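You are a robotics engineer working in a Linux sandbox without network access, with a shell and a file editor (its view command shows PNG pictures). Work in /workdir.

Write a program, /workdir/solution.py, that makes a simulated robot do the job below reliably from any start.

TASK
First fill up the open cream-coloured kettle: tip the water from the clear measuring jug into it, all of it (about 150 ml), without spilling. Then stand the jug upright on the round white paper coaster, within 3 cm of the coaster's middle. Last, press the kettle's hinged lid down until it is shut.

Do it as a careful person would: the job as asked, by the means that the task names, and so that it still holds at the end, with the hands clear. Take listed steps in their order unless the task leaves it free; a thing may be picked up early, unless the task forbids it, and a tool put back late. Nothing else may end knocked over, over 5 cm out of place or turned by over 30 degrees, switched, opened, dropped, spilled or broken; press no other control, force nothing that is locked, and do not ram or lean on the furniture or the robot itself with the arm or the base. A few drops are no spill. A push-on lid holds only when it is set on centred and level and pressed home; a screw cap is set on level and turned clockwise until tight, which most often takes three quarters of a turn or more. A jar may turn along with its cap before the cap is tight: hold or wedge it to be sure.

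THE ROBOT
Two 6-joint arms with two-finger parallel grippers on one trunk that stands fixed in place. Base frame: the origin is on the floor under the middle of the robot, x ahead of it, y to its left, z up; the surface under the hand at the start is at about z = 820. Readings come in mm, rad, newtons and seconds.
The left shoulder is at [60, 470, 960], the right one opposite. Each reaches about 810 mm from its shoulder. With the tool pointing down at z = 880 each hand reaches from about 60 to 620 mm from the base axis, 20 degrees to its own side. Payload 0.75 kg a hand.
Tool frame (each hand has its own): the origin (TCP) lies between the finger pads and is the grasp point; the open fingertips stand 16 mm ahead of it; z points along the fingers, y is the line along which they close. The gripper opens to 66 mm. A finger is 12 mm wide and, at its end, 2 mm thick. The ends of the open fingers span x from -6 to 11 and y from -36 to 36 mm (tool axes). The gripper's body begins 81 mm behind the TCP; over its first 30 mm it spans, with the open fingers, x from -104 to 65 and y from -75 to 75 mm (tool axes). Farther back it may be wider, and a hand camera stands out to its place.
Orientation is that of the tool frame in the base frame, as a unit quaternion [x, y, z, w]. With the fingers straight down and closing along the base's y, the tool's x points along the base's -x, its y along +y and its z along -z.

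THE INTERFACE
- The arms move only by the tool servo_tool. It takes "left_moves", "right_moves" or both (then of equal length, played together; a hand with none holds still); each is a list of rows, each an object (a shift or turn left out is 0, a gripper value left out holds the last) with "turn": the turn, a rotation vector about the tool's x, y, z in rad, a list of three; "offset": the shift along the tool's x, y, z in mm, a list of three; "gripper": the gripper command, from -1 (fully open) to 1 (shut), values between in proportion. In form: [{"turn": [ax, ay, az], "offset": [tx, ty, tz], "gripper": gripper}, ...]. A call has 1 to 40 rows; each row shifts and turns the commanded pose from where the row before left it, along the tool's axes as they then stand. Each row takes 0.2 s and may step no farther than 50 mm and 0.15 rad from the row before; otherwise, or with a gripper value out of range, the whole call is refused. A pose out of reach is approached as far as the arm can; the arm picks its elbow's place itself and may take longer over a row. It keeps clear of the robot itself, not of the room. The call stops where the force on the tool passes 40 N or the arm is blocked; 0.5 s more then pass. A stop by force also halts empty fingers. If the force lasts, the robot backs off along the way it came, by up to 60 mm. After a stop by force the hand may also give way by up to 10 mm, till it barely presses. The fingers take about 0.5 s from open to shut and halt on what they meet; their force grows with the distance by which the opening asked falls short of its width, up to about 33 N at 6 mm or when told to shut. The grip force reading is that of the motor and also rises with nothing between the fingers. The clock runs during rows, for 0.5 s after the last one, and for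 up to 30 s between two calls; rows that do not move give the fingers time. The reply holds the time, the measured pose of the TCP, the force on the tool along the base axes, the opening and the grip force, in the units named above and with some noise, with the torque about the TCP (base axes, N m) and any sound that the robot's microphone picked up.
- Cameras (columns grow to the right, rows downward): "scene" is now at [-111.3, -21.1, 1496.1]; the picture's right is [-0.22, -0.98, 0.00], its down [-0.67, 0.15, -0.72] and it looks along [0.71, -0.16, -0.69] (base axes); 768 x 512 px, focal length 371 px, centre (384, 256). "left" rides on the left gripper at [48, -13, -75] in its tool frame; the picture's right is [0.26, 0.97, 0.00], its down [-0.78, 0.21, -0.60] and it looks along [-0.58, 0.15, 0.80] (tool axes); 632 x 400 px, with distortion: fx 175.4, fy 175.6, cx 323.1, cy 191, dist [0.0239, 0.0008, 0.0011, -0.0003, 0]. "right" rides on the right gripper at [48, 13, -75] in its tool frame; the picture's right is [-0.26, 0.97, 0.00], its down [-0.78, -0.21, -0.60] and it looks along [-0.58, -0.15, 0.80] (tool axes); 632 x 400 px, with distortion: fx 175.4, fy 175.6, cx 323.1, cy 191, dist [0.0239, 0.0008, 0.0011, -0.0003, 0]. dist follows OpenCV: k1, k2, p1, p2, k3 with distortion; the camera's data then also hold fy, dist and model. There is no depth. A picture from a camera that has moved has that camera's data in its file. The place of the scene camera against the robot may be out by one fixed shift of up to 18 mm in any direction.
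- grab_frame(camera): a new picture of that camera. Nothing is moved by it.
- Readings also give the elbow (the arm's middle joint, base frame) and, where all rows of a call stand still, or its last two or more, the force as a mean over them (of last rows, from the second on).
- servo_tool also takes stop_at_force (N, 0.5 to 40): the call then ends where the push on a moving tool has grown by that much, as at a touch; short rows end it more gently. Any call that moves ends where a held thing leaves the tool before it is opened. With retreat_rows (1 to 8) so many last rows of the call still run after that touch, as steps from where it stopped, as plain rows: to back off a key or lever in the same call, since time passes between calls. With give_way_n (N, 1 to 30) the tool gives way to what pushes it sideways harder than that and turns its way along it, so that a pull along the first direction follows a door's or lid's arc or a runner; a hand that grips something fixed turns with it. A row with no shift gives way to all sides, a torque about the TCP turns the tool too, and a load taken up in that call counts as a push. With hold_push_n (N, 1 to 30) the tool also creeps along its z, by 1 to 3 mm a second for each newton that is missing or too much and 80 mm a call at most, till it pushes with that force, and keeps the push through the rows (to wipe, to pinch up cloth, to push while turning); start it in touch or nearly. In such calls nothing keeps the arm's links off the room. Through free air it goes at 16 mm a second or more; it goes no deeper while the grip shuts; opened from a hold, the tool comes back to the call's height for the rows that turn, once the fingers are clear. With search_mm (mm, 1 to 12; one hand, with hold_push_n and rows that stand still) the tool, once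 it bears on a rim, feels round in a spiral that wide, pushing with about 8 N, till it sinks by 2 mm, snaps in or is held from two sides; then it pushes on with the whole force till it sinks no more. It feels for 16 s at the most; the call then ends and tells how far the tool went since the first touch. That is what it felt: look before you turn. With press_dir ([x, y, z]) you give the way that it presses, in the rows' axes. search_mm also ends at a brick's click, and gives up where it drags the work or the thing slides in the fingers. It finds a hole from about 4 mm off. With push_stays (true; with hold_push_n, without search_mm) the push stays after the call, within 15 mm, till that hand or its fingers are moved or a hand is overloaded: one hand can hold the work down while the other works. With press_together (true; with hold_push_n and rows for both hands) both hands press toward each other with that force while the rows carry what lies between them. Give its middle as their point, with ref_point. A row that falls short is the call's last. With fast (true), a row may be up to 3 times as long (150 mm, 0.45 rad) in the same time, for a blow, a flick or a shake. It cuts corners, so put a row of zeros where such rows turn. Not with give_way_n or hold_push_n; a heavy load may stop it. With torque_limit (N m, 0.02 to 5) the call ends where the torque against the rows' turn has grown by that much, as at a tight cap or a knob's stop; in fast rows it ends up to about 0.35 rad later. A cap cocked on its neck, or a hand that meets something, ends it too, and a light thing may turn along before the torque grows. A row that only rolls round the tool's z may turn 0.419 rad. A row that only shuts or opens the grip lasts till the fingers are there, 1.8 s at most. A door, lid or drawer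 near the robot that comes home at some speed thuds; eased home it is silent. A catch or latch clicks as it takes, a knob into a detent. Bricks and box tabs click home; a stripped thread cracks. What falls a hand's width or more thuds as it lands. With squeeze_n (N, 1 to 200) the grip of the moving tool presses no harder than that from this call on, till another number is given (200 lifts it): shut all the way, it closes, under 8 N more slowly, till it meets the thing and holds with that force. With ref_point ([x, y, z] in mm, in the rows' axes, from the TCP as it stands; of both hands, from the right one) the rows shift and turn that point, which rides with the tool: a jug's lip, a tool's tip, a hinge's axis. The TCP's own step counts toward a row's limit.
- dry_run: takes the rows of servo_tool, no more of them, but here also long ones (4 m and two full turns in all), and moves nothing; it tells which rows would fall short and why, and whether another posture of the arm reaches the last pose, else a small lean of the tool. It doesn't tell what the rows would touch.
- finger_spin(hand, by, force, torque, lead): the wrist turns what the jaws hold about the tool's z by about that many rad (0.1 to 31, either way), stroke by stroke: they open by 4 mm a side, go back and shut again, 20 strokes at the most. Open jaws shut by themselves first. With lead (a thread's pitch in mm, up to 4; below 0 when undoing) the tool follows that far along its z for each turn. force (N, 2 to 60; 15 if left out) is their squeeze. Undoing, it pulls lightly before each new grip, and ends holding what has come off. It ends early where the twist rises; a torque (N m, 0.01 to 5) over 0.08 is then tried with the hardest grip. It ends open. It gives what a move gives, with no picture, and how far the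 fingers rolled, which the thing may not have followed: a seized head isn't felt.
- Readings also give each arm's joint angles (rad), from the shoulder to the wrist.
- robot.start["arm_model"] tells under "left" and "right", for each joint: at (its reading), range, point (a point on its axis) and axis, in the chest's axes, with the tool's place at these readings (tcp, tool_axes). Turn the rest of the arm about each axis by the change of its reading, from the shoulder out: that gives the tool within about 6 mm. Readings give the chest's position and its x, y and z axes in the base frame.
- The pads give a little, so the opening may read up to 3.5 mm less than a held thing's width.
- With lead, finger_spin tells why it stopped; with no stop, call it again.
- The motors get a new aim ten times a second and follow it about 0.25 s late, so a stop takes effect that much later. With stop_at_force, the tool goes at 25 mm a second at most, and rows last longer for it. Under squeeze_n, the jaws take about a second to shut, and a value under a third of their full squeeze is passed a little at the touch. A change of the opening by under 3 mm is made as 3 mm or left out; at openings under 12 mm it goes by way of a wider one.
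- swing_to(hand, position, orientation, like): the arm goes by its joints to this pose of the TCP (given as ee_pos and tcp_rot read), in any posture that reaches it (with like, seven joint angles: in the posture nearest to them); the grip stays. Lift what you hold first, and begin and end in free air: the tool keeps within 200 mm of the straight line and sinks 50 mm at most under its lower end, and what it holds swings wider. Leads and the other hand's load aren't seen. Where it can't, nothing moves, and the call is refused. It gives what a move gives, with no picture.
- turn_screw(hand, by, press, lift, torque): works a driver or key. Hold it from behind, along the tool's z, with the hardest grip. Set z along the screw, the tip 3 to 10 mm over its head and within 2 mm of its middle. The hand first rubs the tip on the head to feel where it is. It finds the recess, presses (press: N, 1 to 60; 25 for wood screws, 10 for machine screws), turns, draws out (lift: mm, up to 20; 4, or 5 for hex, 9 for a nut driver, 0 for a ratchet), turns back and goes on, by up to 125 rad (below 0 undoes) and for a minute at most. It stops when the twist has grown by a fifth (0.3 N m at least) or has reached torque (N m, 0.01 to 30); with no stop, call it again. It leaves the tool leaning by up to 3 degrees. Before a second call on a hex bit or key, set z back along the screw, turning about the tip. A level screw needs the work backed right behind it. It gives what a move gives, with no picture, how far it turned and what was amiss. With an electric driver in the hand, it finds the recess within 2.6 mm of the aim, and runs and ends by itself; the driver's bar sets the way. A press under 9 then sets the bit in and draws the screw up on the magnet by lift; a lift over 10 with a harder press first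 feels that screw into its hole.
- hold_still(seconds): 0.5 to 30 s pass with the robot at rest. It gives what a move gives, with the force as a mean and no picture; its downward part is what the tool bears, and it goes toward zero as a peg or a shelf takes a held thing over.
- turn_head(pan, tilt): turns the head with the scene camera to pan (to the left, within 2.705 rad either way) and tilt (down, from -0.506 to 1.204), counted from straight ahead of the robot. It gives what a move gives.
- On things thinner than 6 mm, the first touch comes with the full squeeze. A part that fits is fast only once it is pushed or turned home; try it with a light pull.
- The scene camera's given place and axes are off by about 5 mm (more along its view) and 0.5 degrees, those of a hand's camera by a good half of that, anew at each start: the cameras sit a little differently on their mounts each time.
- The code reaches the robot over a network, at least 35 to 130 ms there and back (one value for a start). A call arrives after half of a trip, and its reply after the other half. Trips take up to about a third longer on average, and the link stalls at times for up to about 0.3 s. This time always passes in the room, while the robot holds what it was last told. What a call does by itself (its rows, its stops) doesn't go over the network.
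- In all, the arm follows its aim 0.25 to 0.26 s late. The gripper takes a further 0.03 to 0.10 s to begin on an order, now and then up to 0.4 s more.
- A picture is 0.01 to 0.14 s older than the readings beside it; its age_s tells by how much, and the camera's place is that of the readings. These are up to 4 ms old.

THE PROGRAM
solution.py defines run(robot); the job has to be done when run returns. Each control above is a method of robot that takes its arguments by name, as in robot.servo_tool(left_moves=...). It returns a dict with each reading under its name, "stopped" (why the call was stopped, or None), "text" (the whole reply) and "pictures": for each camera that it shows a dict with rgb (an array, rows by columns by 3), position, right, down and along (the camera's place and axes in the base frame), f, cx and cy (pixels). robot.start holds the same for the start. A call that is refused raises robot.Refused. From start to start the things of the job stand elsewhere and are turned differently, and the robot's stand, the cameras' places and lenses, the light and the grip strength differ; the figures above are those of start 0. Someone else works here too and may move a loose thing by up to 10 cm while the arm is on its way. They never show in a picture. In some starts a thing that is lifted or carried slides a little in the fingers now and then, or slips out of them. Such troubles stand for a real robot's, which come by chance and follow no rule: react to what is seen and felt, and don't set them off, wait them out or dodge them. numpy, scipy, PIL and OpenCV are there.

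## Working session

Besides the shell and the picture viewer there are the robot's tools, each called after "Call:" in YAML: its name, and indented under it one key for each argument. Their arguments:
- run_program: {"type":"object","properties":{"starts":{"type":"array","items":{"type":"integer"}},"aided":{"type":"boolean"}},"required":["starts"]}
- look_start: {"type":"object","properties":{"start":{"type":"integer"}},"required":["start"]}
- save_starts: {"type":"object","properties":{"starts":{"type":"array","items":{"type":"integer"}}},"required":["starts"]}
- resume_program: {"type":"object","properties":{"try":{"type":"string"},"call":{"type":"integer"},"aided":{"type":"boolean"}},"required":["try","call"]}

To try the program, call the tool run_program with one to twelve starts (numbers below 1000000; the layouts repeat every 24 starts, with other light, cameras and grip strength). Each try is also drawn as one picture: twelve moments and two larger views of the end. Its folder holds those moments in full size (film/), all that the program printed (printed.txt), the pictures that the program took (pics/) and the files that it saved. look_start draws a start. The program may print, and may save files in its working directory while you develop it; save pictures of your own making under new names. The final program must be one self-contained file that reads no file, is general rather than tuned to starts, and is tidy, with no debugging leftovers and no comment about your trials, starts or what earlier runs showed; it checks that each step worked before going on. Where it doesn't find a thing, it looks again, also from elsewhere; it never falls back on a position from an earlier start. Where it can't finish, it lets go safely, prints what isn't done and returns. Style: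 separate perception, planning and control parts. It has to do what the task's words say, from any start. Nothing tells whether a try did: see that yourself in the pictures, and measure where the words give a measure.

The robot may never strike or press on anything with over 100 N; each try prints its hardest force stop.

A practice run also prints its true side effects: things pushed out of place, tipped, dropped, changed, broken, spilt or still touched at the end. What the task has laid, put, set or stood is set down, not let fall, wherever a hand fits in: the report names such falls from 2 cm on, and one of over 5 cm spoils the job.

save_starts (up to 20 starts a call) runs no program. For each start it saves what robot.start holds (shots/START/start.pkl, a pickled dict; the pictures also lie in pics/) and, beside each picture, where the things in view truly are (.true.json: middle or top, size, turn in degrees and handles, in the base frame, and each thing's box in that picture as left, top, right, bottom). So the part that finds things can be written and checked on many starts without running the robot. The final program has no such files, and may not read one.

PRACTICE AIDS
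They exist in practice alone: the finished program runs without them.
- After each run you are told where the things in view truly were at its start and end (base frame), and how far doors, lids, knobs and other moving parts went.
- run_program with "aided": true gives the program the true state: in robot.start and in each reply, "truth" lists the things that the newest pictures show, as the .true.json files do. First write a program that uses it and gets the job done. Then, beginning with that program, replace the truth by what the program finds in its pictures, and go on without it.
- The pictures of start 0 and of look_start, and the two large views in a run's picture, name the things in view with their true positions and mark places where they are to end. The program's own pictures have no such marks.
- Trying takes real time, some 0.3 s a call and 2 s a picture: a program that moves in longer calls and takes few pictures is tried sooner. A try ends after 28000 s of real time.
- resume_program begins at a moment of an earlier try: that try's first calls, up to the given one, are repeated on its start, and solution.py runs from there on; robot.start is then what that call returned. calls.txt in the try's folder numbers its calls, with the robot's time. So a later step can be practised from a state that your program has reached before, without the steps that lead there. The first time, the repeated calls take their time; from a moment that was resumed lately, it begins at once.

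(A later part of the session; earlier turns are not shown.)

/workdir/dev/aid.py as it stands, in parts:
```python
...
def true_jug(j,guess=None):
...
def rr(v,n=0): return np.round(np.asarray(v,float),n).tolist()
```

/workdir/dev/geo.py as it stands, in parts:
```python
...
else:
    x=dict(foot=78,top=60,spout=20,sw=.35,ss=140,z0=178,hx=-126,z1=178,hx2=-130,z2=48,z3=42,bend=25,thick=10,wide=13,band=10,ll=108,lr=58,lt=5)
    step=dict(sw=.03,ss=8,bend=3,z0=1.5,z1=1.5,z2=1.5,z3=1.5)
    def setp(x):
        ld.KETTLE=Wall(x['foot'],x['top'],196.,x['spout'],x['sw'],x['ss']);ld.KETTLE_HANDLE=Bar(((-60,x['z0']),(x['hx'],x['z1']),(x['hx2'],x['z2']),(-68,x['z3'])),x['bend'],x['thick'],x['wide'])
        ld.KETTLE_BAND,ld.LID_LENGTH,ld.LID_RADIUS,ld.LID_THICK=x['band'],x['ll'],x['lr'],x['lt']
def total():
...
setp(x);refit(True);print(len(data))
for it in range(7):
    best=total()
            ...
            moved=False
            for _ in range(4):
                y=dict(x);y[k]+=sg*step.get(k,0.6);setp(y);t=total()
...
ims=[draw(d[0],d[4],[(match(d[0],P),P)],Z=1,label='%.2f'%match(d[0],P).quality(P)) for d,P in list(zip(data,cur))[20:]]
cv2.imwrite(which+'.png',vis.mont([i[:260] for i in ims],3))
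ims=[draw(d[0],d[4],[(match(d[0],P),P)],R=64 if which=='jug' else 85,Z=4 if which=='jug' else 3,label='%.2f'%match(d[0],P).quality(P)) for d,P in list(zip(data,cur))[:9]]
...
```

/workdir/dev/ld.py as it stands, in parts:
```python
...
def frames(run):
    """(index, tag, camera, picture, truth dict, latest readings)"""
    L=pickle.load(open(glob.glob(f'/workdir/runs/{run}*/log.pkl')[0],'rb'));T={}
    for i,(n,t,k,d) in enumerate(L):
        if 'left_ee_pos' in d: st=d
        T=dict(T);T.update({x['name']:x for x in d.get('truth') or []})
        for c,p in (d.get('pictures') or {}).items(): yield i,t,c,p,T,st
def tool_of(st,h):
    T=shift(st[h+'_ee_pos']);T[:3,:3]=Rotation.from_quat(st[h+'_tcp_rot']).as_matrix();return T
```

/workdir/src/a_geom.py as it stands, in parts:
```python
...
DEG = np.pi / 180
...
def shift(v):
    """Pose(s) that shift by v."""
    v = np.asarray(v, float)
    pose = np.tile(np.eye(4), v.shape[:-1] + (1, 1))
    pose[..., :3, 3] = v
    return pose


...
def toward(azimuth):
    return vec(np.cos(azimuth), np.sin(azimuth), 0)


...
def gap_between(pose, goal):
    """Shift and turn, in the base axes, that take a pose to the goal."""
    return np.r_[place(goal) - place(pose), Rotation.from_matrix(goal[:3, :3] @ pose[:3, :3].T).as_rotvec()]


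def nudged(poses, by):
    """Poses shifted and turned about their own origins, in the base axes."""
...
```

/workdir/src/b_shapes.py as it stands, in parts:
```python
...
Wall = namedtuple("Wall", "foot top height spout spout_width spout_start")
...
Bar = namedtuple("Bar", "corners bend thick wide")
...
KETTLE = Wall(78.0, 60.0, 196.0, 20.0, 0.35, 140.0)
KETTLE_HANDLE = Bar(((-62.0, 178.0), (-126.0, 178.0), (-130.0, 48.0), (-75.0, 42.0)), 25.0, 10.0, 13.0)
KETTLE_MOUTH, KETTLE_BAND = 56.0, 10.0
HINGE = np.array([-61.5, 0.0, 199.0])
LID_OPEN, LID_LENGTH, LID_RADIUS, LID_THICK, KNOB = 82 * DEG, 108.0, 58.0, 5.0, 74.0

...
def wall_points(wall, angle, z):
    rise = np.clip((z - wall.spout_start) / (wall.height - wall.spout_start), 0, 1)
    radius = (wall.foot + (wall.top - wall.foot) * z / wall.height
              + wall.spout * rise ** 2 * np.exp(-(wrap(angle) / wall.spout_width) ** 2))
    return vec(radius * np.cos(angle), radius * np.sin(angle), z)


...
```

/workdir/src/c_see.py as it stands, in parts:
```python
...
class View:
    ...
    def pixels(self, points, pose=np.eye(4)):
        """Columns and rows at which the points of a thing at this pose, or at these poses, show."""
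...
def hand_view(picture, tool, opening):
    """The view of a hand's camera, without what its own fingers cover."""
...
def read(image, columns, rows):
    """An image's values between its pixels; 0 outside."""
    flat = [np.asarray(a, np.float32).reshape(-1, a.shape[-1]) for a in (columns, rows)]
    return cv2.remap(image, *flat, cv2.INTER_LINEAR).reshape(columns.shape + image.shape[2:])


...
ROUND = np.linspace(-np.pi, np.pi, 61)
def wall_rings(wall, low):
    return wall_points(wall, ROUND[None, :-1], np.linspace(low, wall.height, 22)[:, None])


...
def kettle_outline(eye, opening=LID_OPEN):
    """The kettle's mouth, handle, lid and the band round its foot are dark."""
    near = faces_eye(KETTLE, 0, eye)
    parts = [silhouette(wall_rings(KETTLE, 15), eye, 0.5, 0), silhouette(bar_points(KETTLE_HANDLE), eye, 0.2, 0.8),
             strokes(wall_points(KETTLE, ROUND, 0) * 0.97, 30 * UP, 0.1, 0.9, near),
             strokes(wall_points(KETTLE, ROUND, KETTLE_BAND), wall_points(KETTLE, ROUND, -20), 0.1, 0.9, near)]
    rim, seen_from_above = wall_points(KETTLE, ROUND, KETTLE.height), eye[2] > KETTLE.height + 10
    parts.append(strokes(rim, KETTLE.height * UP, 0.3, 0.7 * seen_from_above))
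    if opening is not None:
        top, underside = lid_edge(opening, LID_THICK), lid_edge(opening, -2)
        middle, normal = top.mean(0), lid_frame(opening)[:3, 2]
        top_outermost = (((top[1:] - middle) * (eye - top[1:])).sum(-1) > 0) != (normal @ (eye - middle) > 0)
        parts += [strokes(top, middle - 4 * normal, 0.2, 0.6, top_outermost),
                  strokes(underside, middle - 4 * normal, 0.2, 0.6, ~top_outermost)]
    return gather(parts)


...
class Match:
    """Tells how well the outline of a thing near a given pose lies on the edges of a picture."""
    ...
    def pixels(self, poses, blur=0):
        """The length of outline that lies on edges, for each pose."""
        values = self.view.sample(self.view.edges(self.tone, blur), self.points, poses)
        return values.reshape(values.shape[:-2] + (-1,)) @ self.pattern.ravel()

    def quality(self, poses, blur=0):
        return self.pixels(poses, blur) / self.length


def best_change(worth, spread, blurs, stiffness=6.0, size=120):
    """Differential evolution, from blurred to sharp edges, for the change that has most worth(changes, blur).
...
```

View /workdir/dev/jug.png

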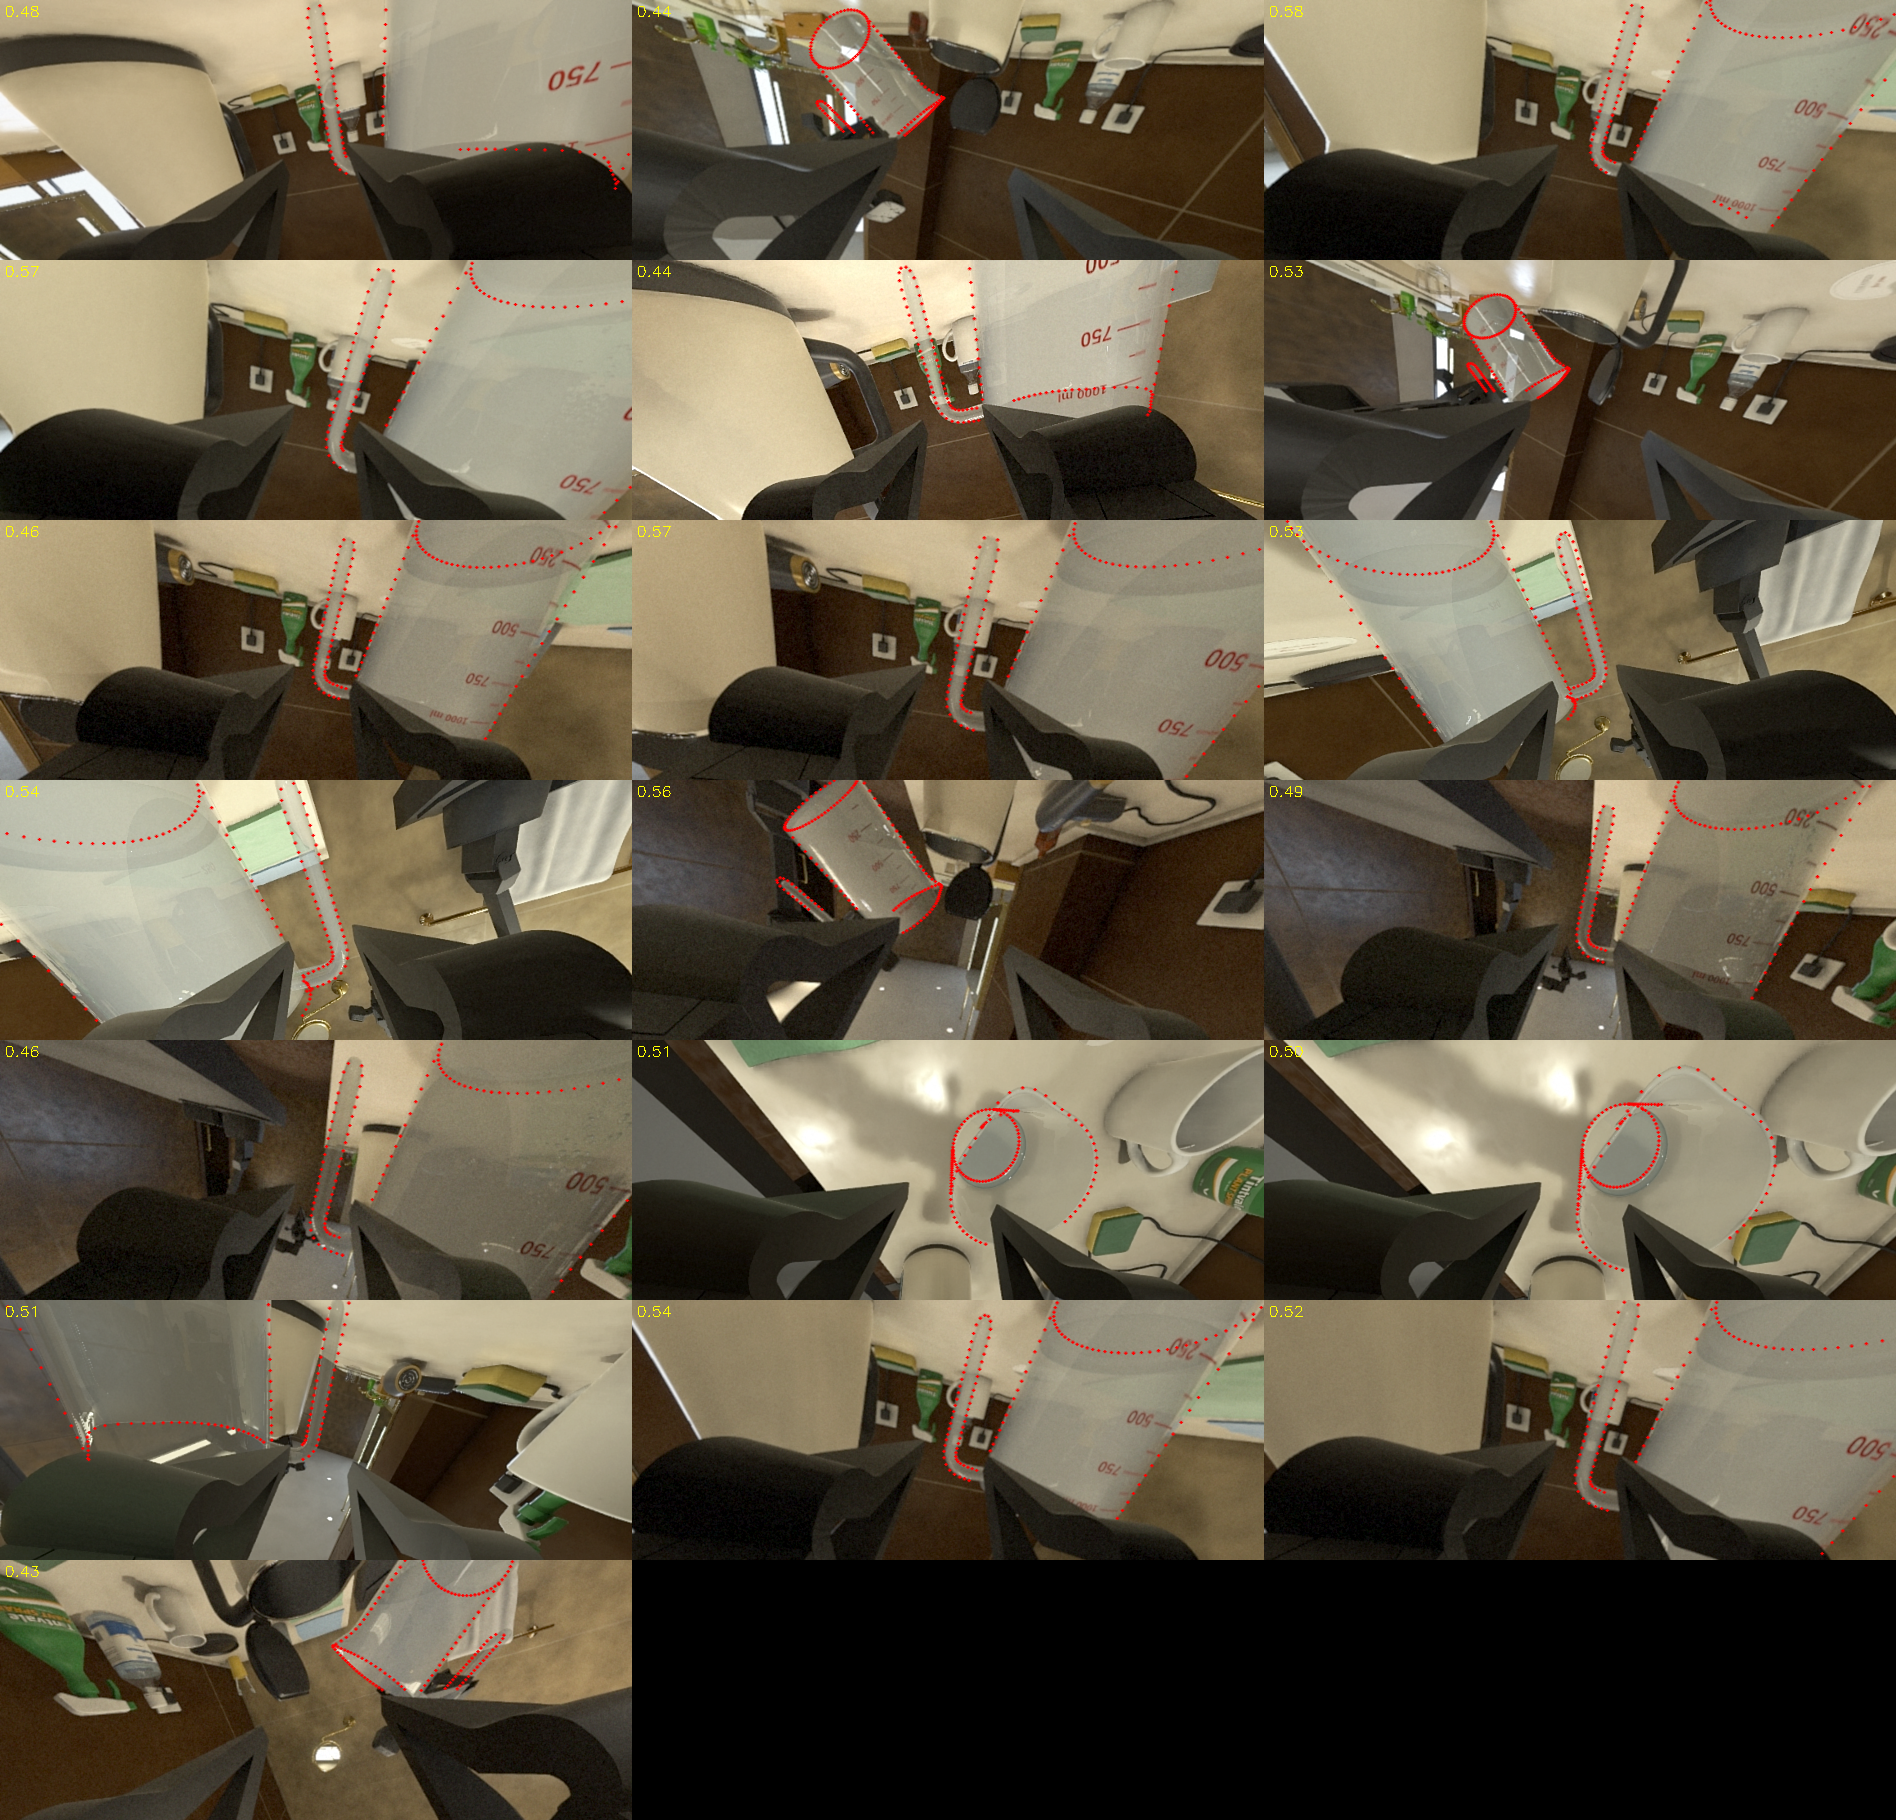

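View /workdir/dev/kettle.png

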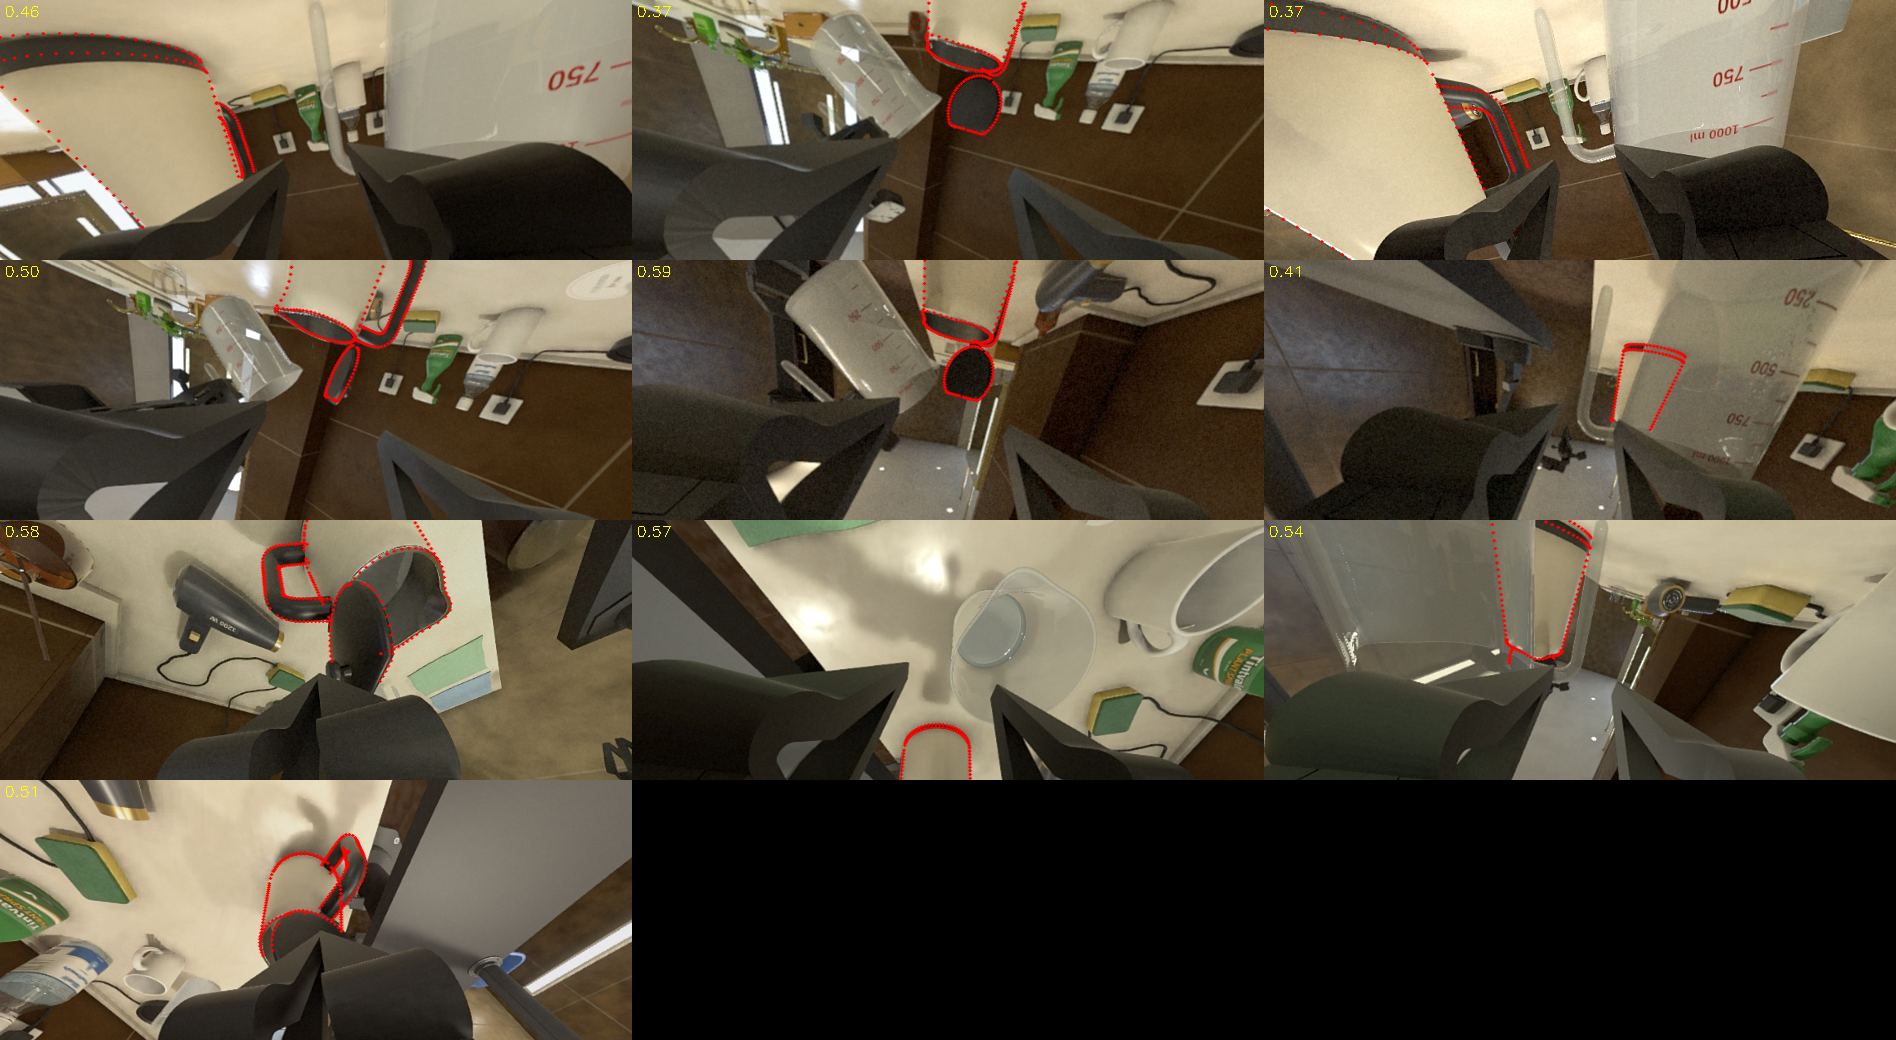

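```bash
cd /workdir && python3 - <<'E'
s=open('src/b_shapes.py').read()
import re
s=re.sub(r"JUG = Wall.*","JUG = Wall(49.0, 59.5, 145.0, 14.5, 0.35, 99.0)",s)
s=re.sub(r"JUG_HANDLE = Bar.*","JUG_HANDLE = Bar(((-58.0, 132.5), (-93.0, 129.0), (-93.0, 26.0)), 16.0, 5.2, 9.0)",s)
s=re.sub(r"KETTLE = Wall.*","KETTLE = Wall(78.0, 59.0, 196.0, 20.5, 0.29, 140.0)",s)
s=re.sub(r"KETTLE_HANDLE = Bar.*","KETTLE_HANDLE = Bar(((-60.0, 182.5), (-123.0, 181.0), (-130.0, 49.5), (-68.0, 36.0)), 28.0, 10.6, 11.2)",s)
s=s.replace("82 * DEG, 108.0, 58.0, 5.0, 74.0","82 * DEG, 102.6, 57.0, 5.0, 74.0")
s=s.replace("KETTLE_MOUTH, KETTLE_BAND = 56.0, 10.0","KETTLE_MOUTH, BAND_HEIGHT, BAND_RADIUS = 56.0, 16.0, 74.0")
open('src/b_shapes.py','w').write(s)
s=open('src/c_see.py').read()
s=s.replace("wall_points(KETTLE, ROUND, 0) * 0.97","BAND_RADIUS * toward(ROUND)").replace("KETTLE_BAND","BAND_HEIGHT").replace("wall_rings(KETTLE, 15)","wall_rings(KETTLE, BAND_HEIGHT)")
open('src/c_see.py','w').write(s)
d=open('dev/geo.py').read()
d=d.replace("x=dict(foot=78,top=60,spout=20,sw=.35,ss=140,z0=178,hx=-126,z1=178,hx2=-130,z2=48,z3=42,bend=25,thick=10,wide=13,band=10,ll=108,lr=58,lt=5)","x=dict(band=float(sys.argv[2]),br=float(sys.argv[3]),foot=float(sys.argv[4]),top=59,spout=20.6,sw=.29,ss=140,z0=182.5,hx=-123,z1=181,hx2=-130,z2=49.5,z3=36,bend=28,thick=10.6,wide=11.2,ll=102.6,lr=57,lt=5)")
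d=d.replace("ld.KETTLE_BAND,","ld.BAND_RADIUS=x['br'];ld.BAND_HEIGHT,").replace("range(7)","range(4)").replace("cv2.imwrite(which+'.png'","cv2.imwrite(which+sys.argv[2]+'.png'")
open('dev/geo.py','w').write(d)
E
cd dev && export OMP_NUM_THREADS=1 OPENBLAS_NUM_THREADS=1; (python3 geo.py kettle 17 74 80 > jug.txt 2>&1 & python3 geo.py kettle 14 76 79 > kettle.txt 2>&1; wait); cat jug.txt kettle.txt
cat > p3.py <<'E'
from ld import *
t=time.time()
for r in ('007_start0','007_start4','007_start12','007_start14','005_start2'):
  vs=[]
  for i,tag,c,p,T,st in frames(r):
    if c!='scene' and tag in('pre','mid','at'):
        if tag=='pre': vs=[];J=true_jug(T['measuring jug']);P=J
        tool=tool_of(st,c);vs.append(hand_view(p,tool,st[c+'_grip_width']));piv=J@shift([-93,0,102])
        def fit(vs,P,stages):
          for blurs,sp in stages:
            ms=[Match(v,P,jug_outline,'cool') for v in vs];Q=P@shift([-93,0,102])
            ch=best_change(lambda c,b:sum(m.pixels(nudged(Q,c)@shift([93,0,-102]),b) for m in ms),np.array([8,8,8,.05,.05,.05])*sp,blurs)
            P=nudged(Q,ch)@shift([93,0,-102])
          return P,[round(float(m.quality(P)),2) for m in ms]
        P,q=fit(vs,P,(((8,4,2,1),1),((2,1,0.5),0.5)))
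        P1,q1=fit(vs[-1:],P,(((2,1,0.5),0.5),))
        def rel(P):
            g=gap_between(piv,P@shift([-93,0,102]));return rr(np.r_[g[:3]@tool[:3,:3],g[3:]@tool[:3,:3]*57],1)
        print(r,i,tag,c,rel(P),q,'single',rel(P1),q1,round(time.time()-t,1))
E
python3 p3.py
```

```text
30
0 5675 {'band': 17.0, 'br': 76.4, 'foot': 80.0, 'top': 59, 'spout': 20.0, 'sw': 0.29, 'ss': 140, 'z0': 182.5, 'hx': -122.4, 'z1': 182.5, 'hx2': -130, 'z2': 49.5, 'z3': 36, 'bend': 28, 'thick': 10.6, 'wide': 11.2, 'll': 102.0, 'lr': 56.4, 'lt': 5}
1 5850 {'band': 17.0, 'br': 76.4, 'foot': 80.0, 'top': 59, 'spout': 20.0, 'sw': 0.29, 'ss': 140, 'z0': 182.5, 'hx': -121.8, 'z1': 182.5, 'hx2': -130, 'z2': 51.0, 'z3': 34.5, 'bend': 28, 'thick': 10.6, 'wide': 11.2, 'll': 102.0, 'lr': 56.4, 'lt': 5}
2 5855 {'band': 17.0, 'br': 76.4, 'foot': 80.0, 'top': 59, 'spout': 20.0, 'sw': 0.29, 'ss': 140, 'z0': 182.5, 'hx': -121.8, 'z1': 182.5, 'hx2': -130, 'z2': 51.0, 'z3': 36.0, 'bend': 28, 'thick': 10.6, 'wide': 11.2, 'll': 101.4, 'lr': 56.4, 'lt': 5}
3 5865 {'band': 17.0, 'br': 76.4, 'foot': 80.0, 'top': 59, 'spout': 20.0, 'sw': 0.29, 'ss': 140, 'z0': 182.5, 'hx': -121.8, 'z1': 182.5, 'hx2': -130, 'z2': 51.0, 'z3': 36.0, 'bend': 28, 'thick': 10.6, 'wide': 11.2, 'll': 101.4, 'lr': 56.4, 'lt': 5}
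30
0 5649 {'band': 14.0, 'br': 76.0, 'foot': 79.0, 'top': 59, 'spout': 20.6, 'sw': 0.26, 'ss': 140, 'z0': 182.5, 'hx': -122.4, 'z1': 182.5, 'hx2': -130, 'z2': 49.5, 'z3': 34.5, 'bend': 31, 'thick': 10.6, 'wide': 11.2, 'll': 102.0, 'lr': 57, 'lt': 5}
1 5689 {'band': 14.0, 'br': 76.0, 'foot': 79.0, 'top': 59, 'spout': 20.6, 'sw': 0.26, 'ss': 140, 'z0': 181.0, 'hx': -122.4, 'z1': 182.5, 'hx2': -130, 'z2': 49.5, 'z3': 34.5, 'bend': 31, 'thick': 10.6, 'wide': 11.2, 'll': 102.0, 'lr': 57, 'lt': 5}
2 5699 {'band': 14.0, 'br': 76.0, 'foot': 79.0, 'top': 59, 'spout': 20.6, 'sw': 0.26, 'ss': 140, 'z0': 181.0, 'hx': -122.4, 'z1': 182.5, 'hx2': -130, 'z2': 49.5, 'z3': 34.5, 'bend': 31, 'thick': 10.6, 'wide': 11.2, 'll': 102.0, 'lr': 57, 'lt': 5}
3 5697 {'band': 14.0, 'br': 76.0, 'foot': 79.0, 'top': 59, 'spout': 20.6, 'sw': 0.26, 'ss': 140, 'z0': 181.0, 'hx': -122.4, 'z1': 182.5, 'hx2': -130, 'z2': 49.5, 'z3': 34.5, 'bend': 31, 'thick': 10.6, 'wide': 11.2, 'll': 102.0, 'lr': 57, 'lt': 5}
007_start0 2 pre right [4.8, 5.0, -8.7, -3.0, -0.5, 1.9] [0.47] single [5.0, 5.0, -8.4, -3.1, -0.7, 2.0] [0.49] 0.2
007_start0 6 mid right [5.0, 4.4, -10.2, -2.6, -0.3, 2.2] [0.43, 0.5] single [3.4, 4.0, -8.3, -2.4, -0.9, 1.7] [0.56] 0.4
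007_start0 8 at right [7.0, 3.7, -11.3, -2.4, 0.4, 2.4] [0.31, 0.37, 0.53] single [7.2, 3.5, -11.2, 0.1, -0.7, 2.7] [0.6] 0.6
007_start0 59 pre left [4.8, 11.7, 0.2, -4.2, 0.4, 0.0] [0.58] single [4.7, 11.8, 1.0, -4.6, 0.5, -0.0] [0.58] 0.8
007_start0 66 mid left [1.6, 13.2, 5.8, -6.3, 3.1, -1.9] [0.45, 0.46] single [1.8, 11.5, 2.1, -4.6, 1.4, -0.7] [0.5] 1.0
007_start0 68 at left [0.4, 13.4, 8.0, -8.0, 3.2, -2.4] [0.44, 0.41, 0.35] single [-2.7, 10.1, 6.8, -6.7, 3.9, -0.4] [0.43] 1.3
007_start4 2 pre right [5.9, -13.3, 9.1, 2.5, 4.1, 0.3] [0.45] single [6.0, -13.3, 9.0, 2.5, 4.2, 0.3] [0.45] 1.5
007_start4 6 mid right [5.8, -13.1, 8.3, 3.0, 3.6, 0.9] [0.41, 0.45] single [5.7, -12.8, 8.4, 3.1, 3.5, 0.9] [0.45] 1.7
007_start4 8 at right [5.8, -13.2, 8.7, 2.7, 3.4, 1.0] [0.41, 0.44, 0.07] single [7.5, -7.9, 10.4, 3.0, 2.7, 2.5] [0.48] 1.9
007_start12 2 pre left [-3.0, 2.2, 5.3, -2.6, -2.0, -1.0] [0.46] single [-3.2, 2.3, 5.7, -2.8, -2.0, -1.1] [0.46] 2.1
007_start12 6 mid left [-3.5, 3.0, 5.9, -1.9, -0.9, -1.8] [0.41, 0.53] single [-3.3, 2.9, 4.8, -1.2, -1.2, -1.8] [0.56] 2.3
007_start12 8 at left [-4.7, 3.1, 5.4, -1.8, -0.8, -1.8] [0.41, 0.51, 0.45] single [-5.1, 3.0, 5.7, -0.5, 0.1, -1.6] [0.5] 2.7
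007_start12 28 pre right [3.0, 7.2, 1.1, 2.3, -0.4, -3.3] [0.51] single [2.9, 7.2, 1.4, 2.3, -0.3, -3.2] [0.51] 2.9
007_start12 32 mid right [2.1, 7.2, 3.8, 3.8, -0.7, -4.3] [0.49, 0.49] single [-0.4, 7.2, 4.9, 4.8, -0.2, -4.8] [0.54] 3.1
007_start12 34 at right [-2.0, 5.3, 10.0, 7.2, 0.4, -3.1] [0.41, 0.45, 0.38] single [-3.1, 4.7, 13.1, 5.9, 0.1, -4.3] [0.49] 3.5
007_start12 85 pre left [-4.4, 2.1, -0.4, -1.0, -2.1, -1.3] [0.48] single [-4.4, 2.1, -0.3, -1.1, -2.1, -1.4] [0.48] 3.6
007_start12 89 mid left [-5.5, 2.6, 1.6, -1.1, -0.6, -2.0] [0.39, 0.44] single [-6.0, 2.7, 1.4, -1.1, -0.9, -1.8] [0.45] 3.8
007_start12 91 at left [-6.2, 2.5, 3.3, -2.3, -0.6, -2.1] [0.38, 0.42, 0.31] single [-6.1, 2.5, 3.5, -1.4, -1.1, -2.1] [0.32] 4.1
007_start14 2 pre left [3.1, -1.8, 3.1, 0.8, 2.3, -1.0] [0.5] single [3.2, -1.6, 3.2, 0.8, 2.4, -1.1] [0.51] 4.4
007_start14 5 mid left [3.8, -0.9, 3.8, 1.0, 2.1, -2.1] [0.43, 0.49] single [3.9, -1.2, 3.9, 1.0, 2.2, -2.1] [0.52] 4.6
007_start14 7 at left [3.5, -1.5, 3.9, 0.8, 2.3, -1.9] [0.38, 0.51, 0.48] single [3.5, -1.8, 4.4, 0.7, 2.7, -1.8] [0.51] 5.0
007_start14 27 pre left [0.6, -7.5, 3.7, -0.4, 0.5, -0.2] [0.42] single [0.4, -7.5, 4.6, 0.1, 0.6, -0.1] [0.42] 5.1
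007_start14 30 mid left [-0.3, -7.1, -1.9, 0.2, 3.4, 0.1] [0.45, 0.41] single [1.0, -7.1, -0.6, -0.2, 2.1, -0.3] [0.49] 5.4
007_start14 32 at left [2.7, -6.6, 1.9, 2.6, 4.0, -0.9] [0.46, 0.44, 0.38] single [1.2, -6.6, 3.9, 2.2, 3.6, -0.7] [0.41] 5.6
005_start2 2 pre left [0.1, 1.2, 1.3, -2.3, -0.6, 0.8] [0.52] single [0.1, 1.3, 1.6, -2.5, -0.6, 0.8] [0.52] 5.8
005_start2 5 mid left [-0.7, 1.3, -1.5, -0.4, -0.1, 1.2] [0.5, 0.5] single [-0.5, 1.3, -2.0, 0.1, -0.3, 1.2] [0.52] 6.0
005_start2 7 at left [-1.1, 1.3, -1.6, -0.3, -0.2, 1.3] [0.5, 0.5, 0.42] single [-2.2, 1.4, -1.0, 0.4, 0.6, 1.6] [0.46] 6.3
```

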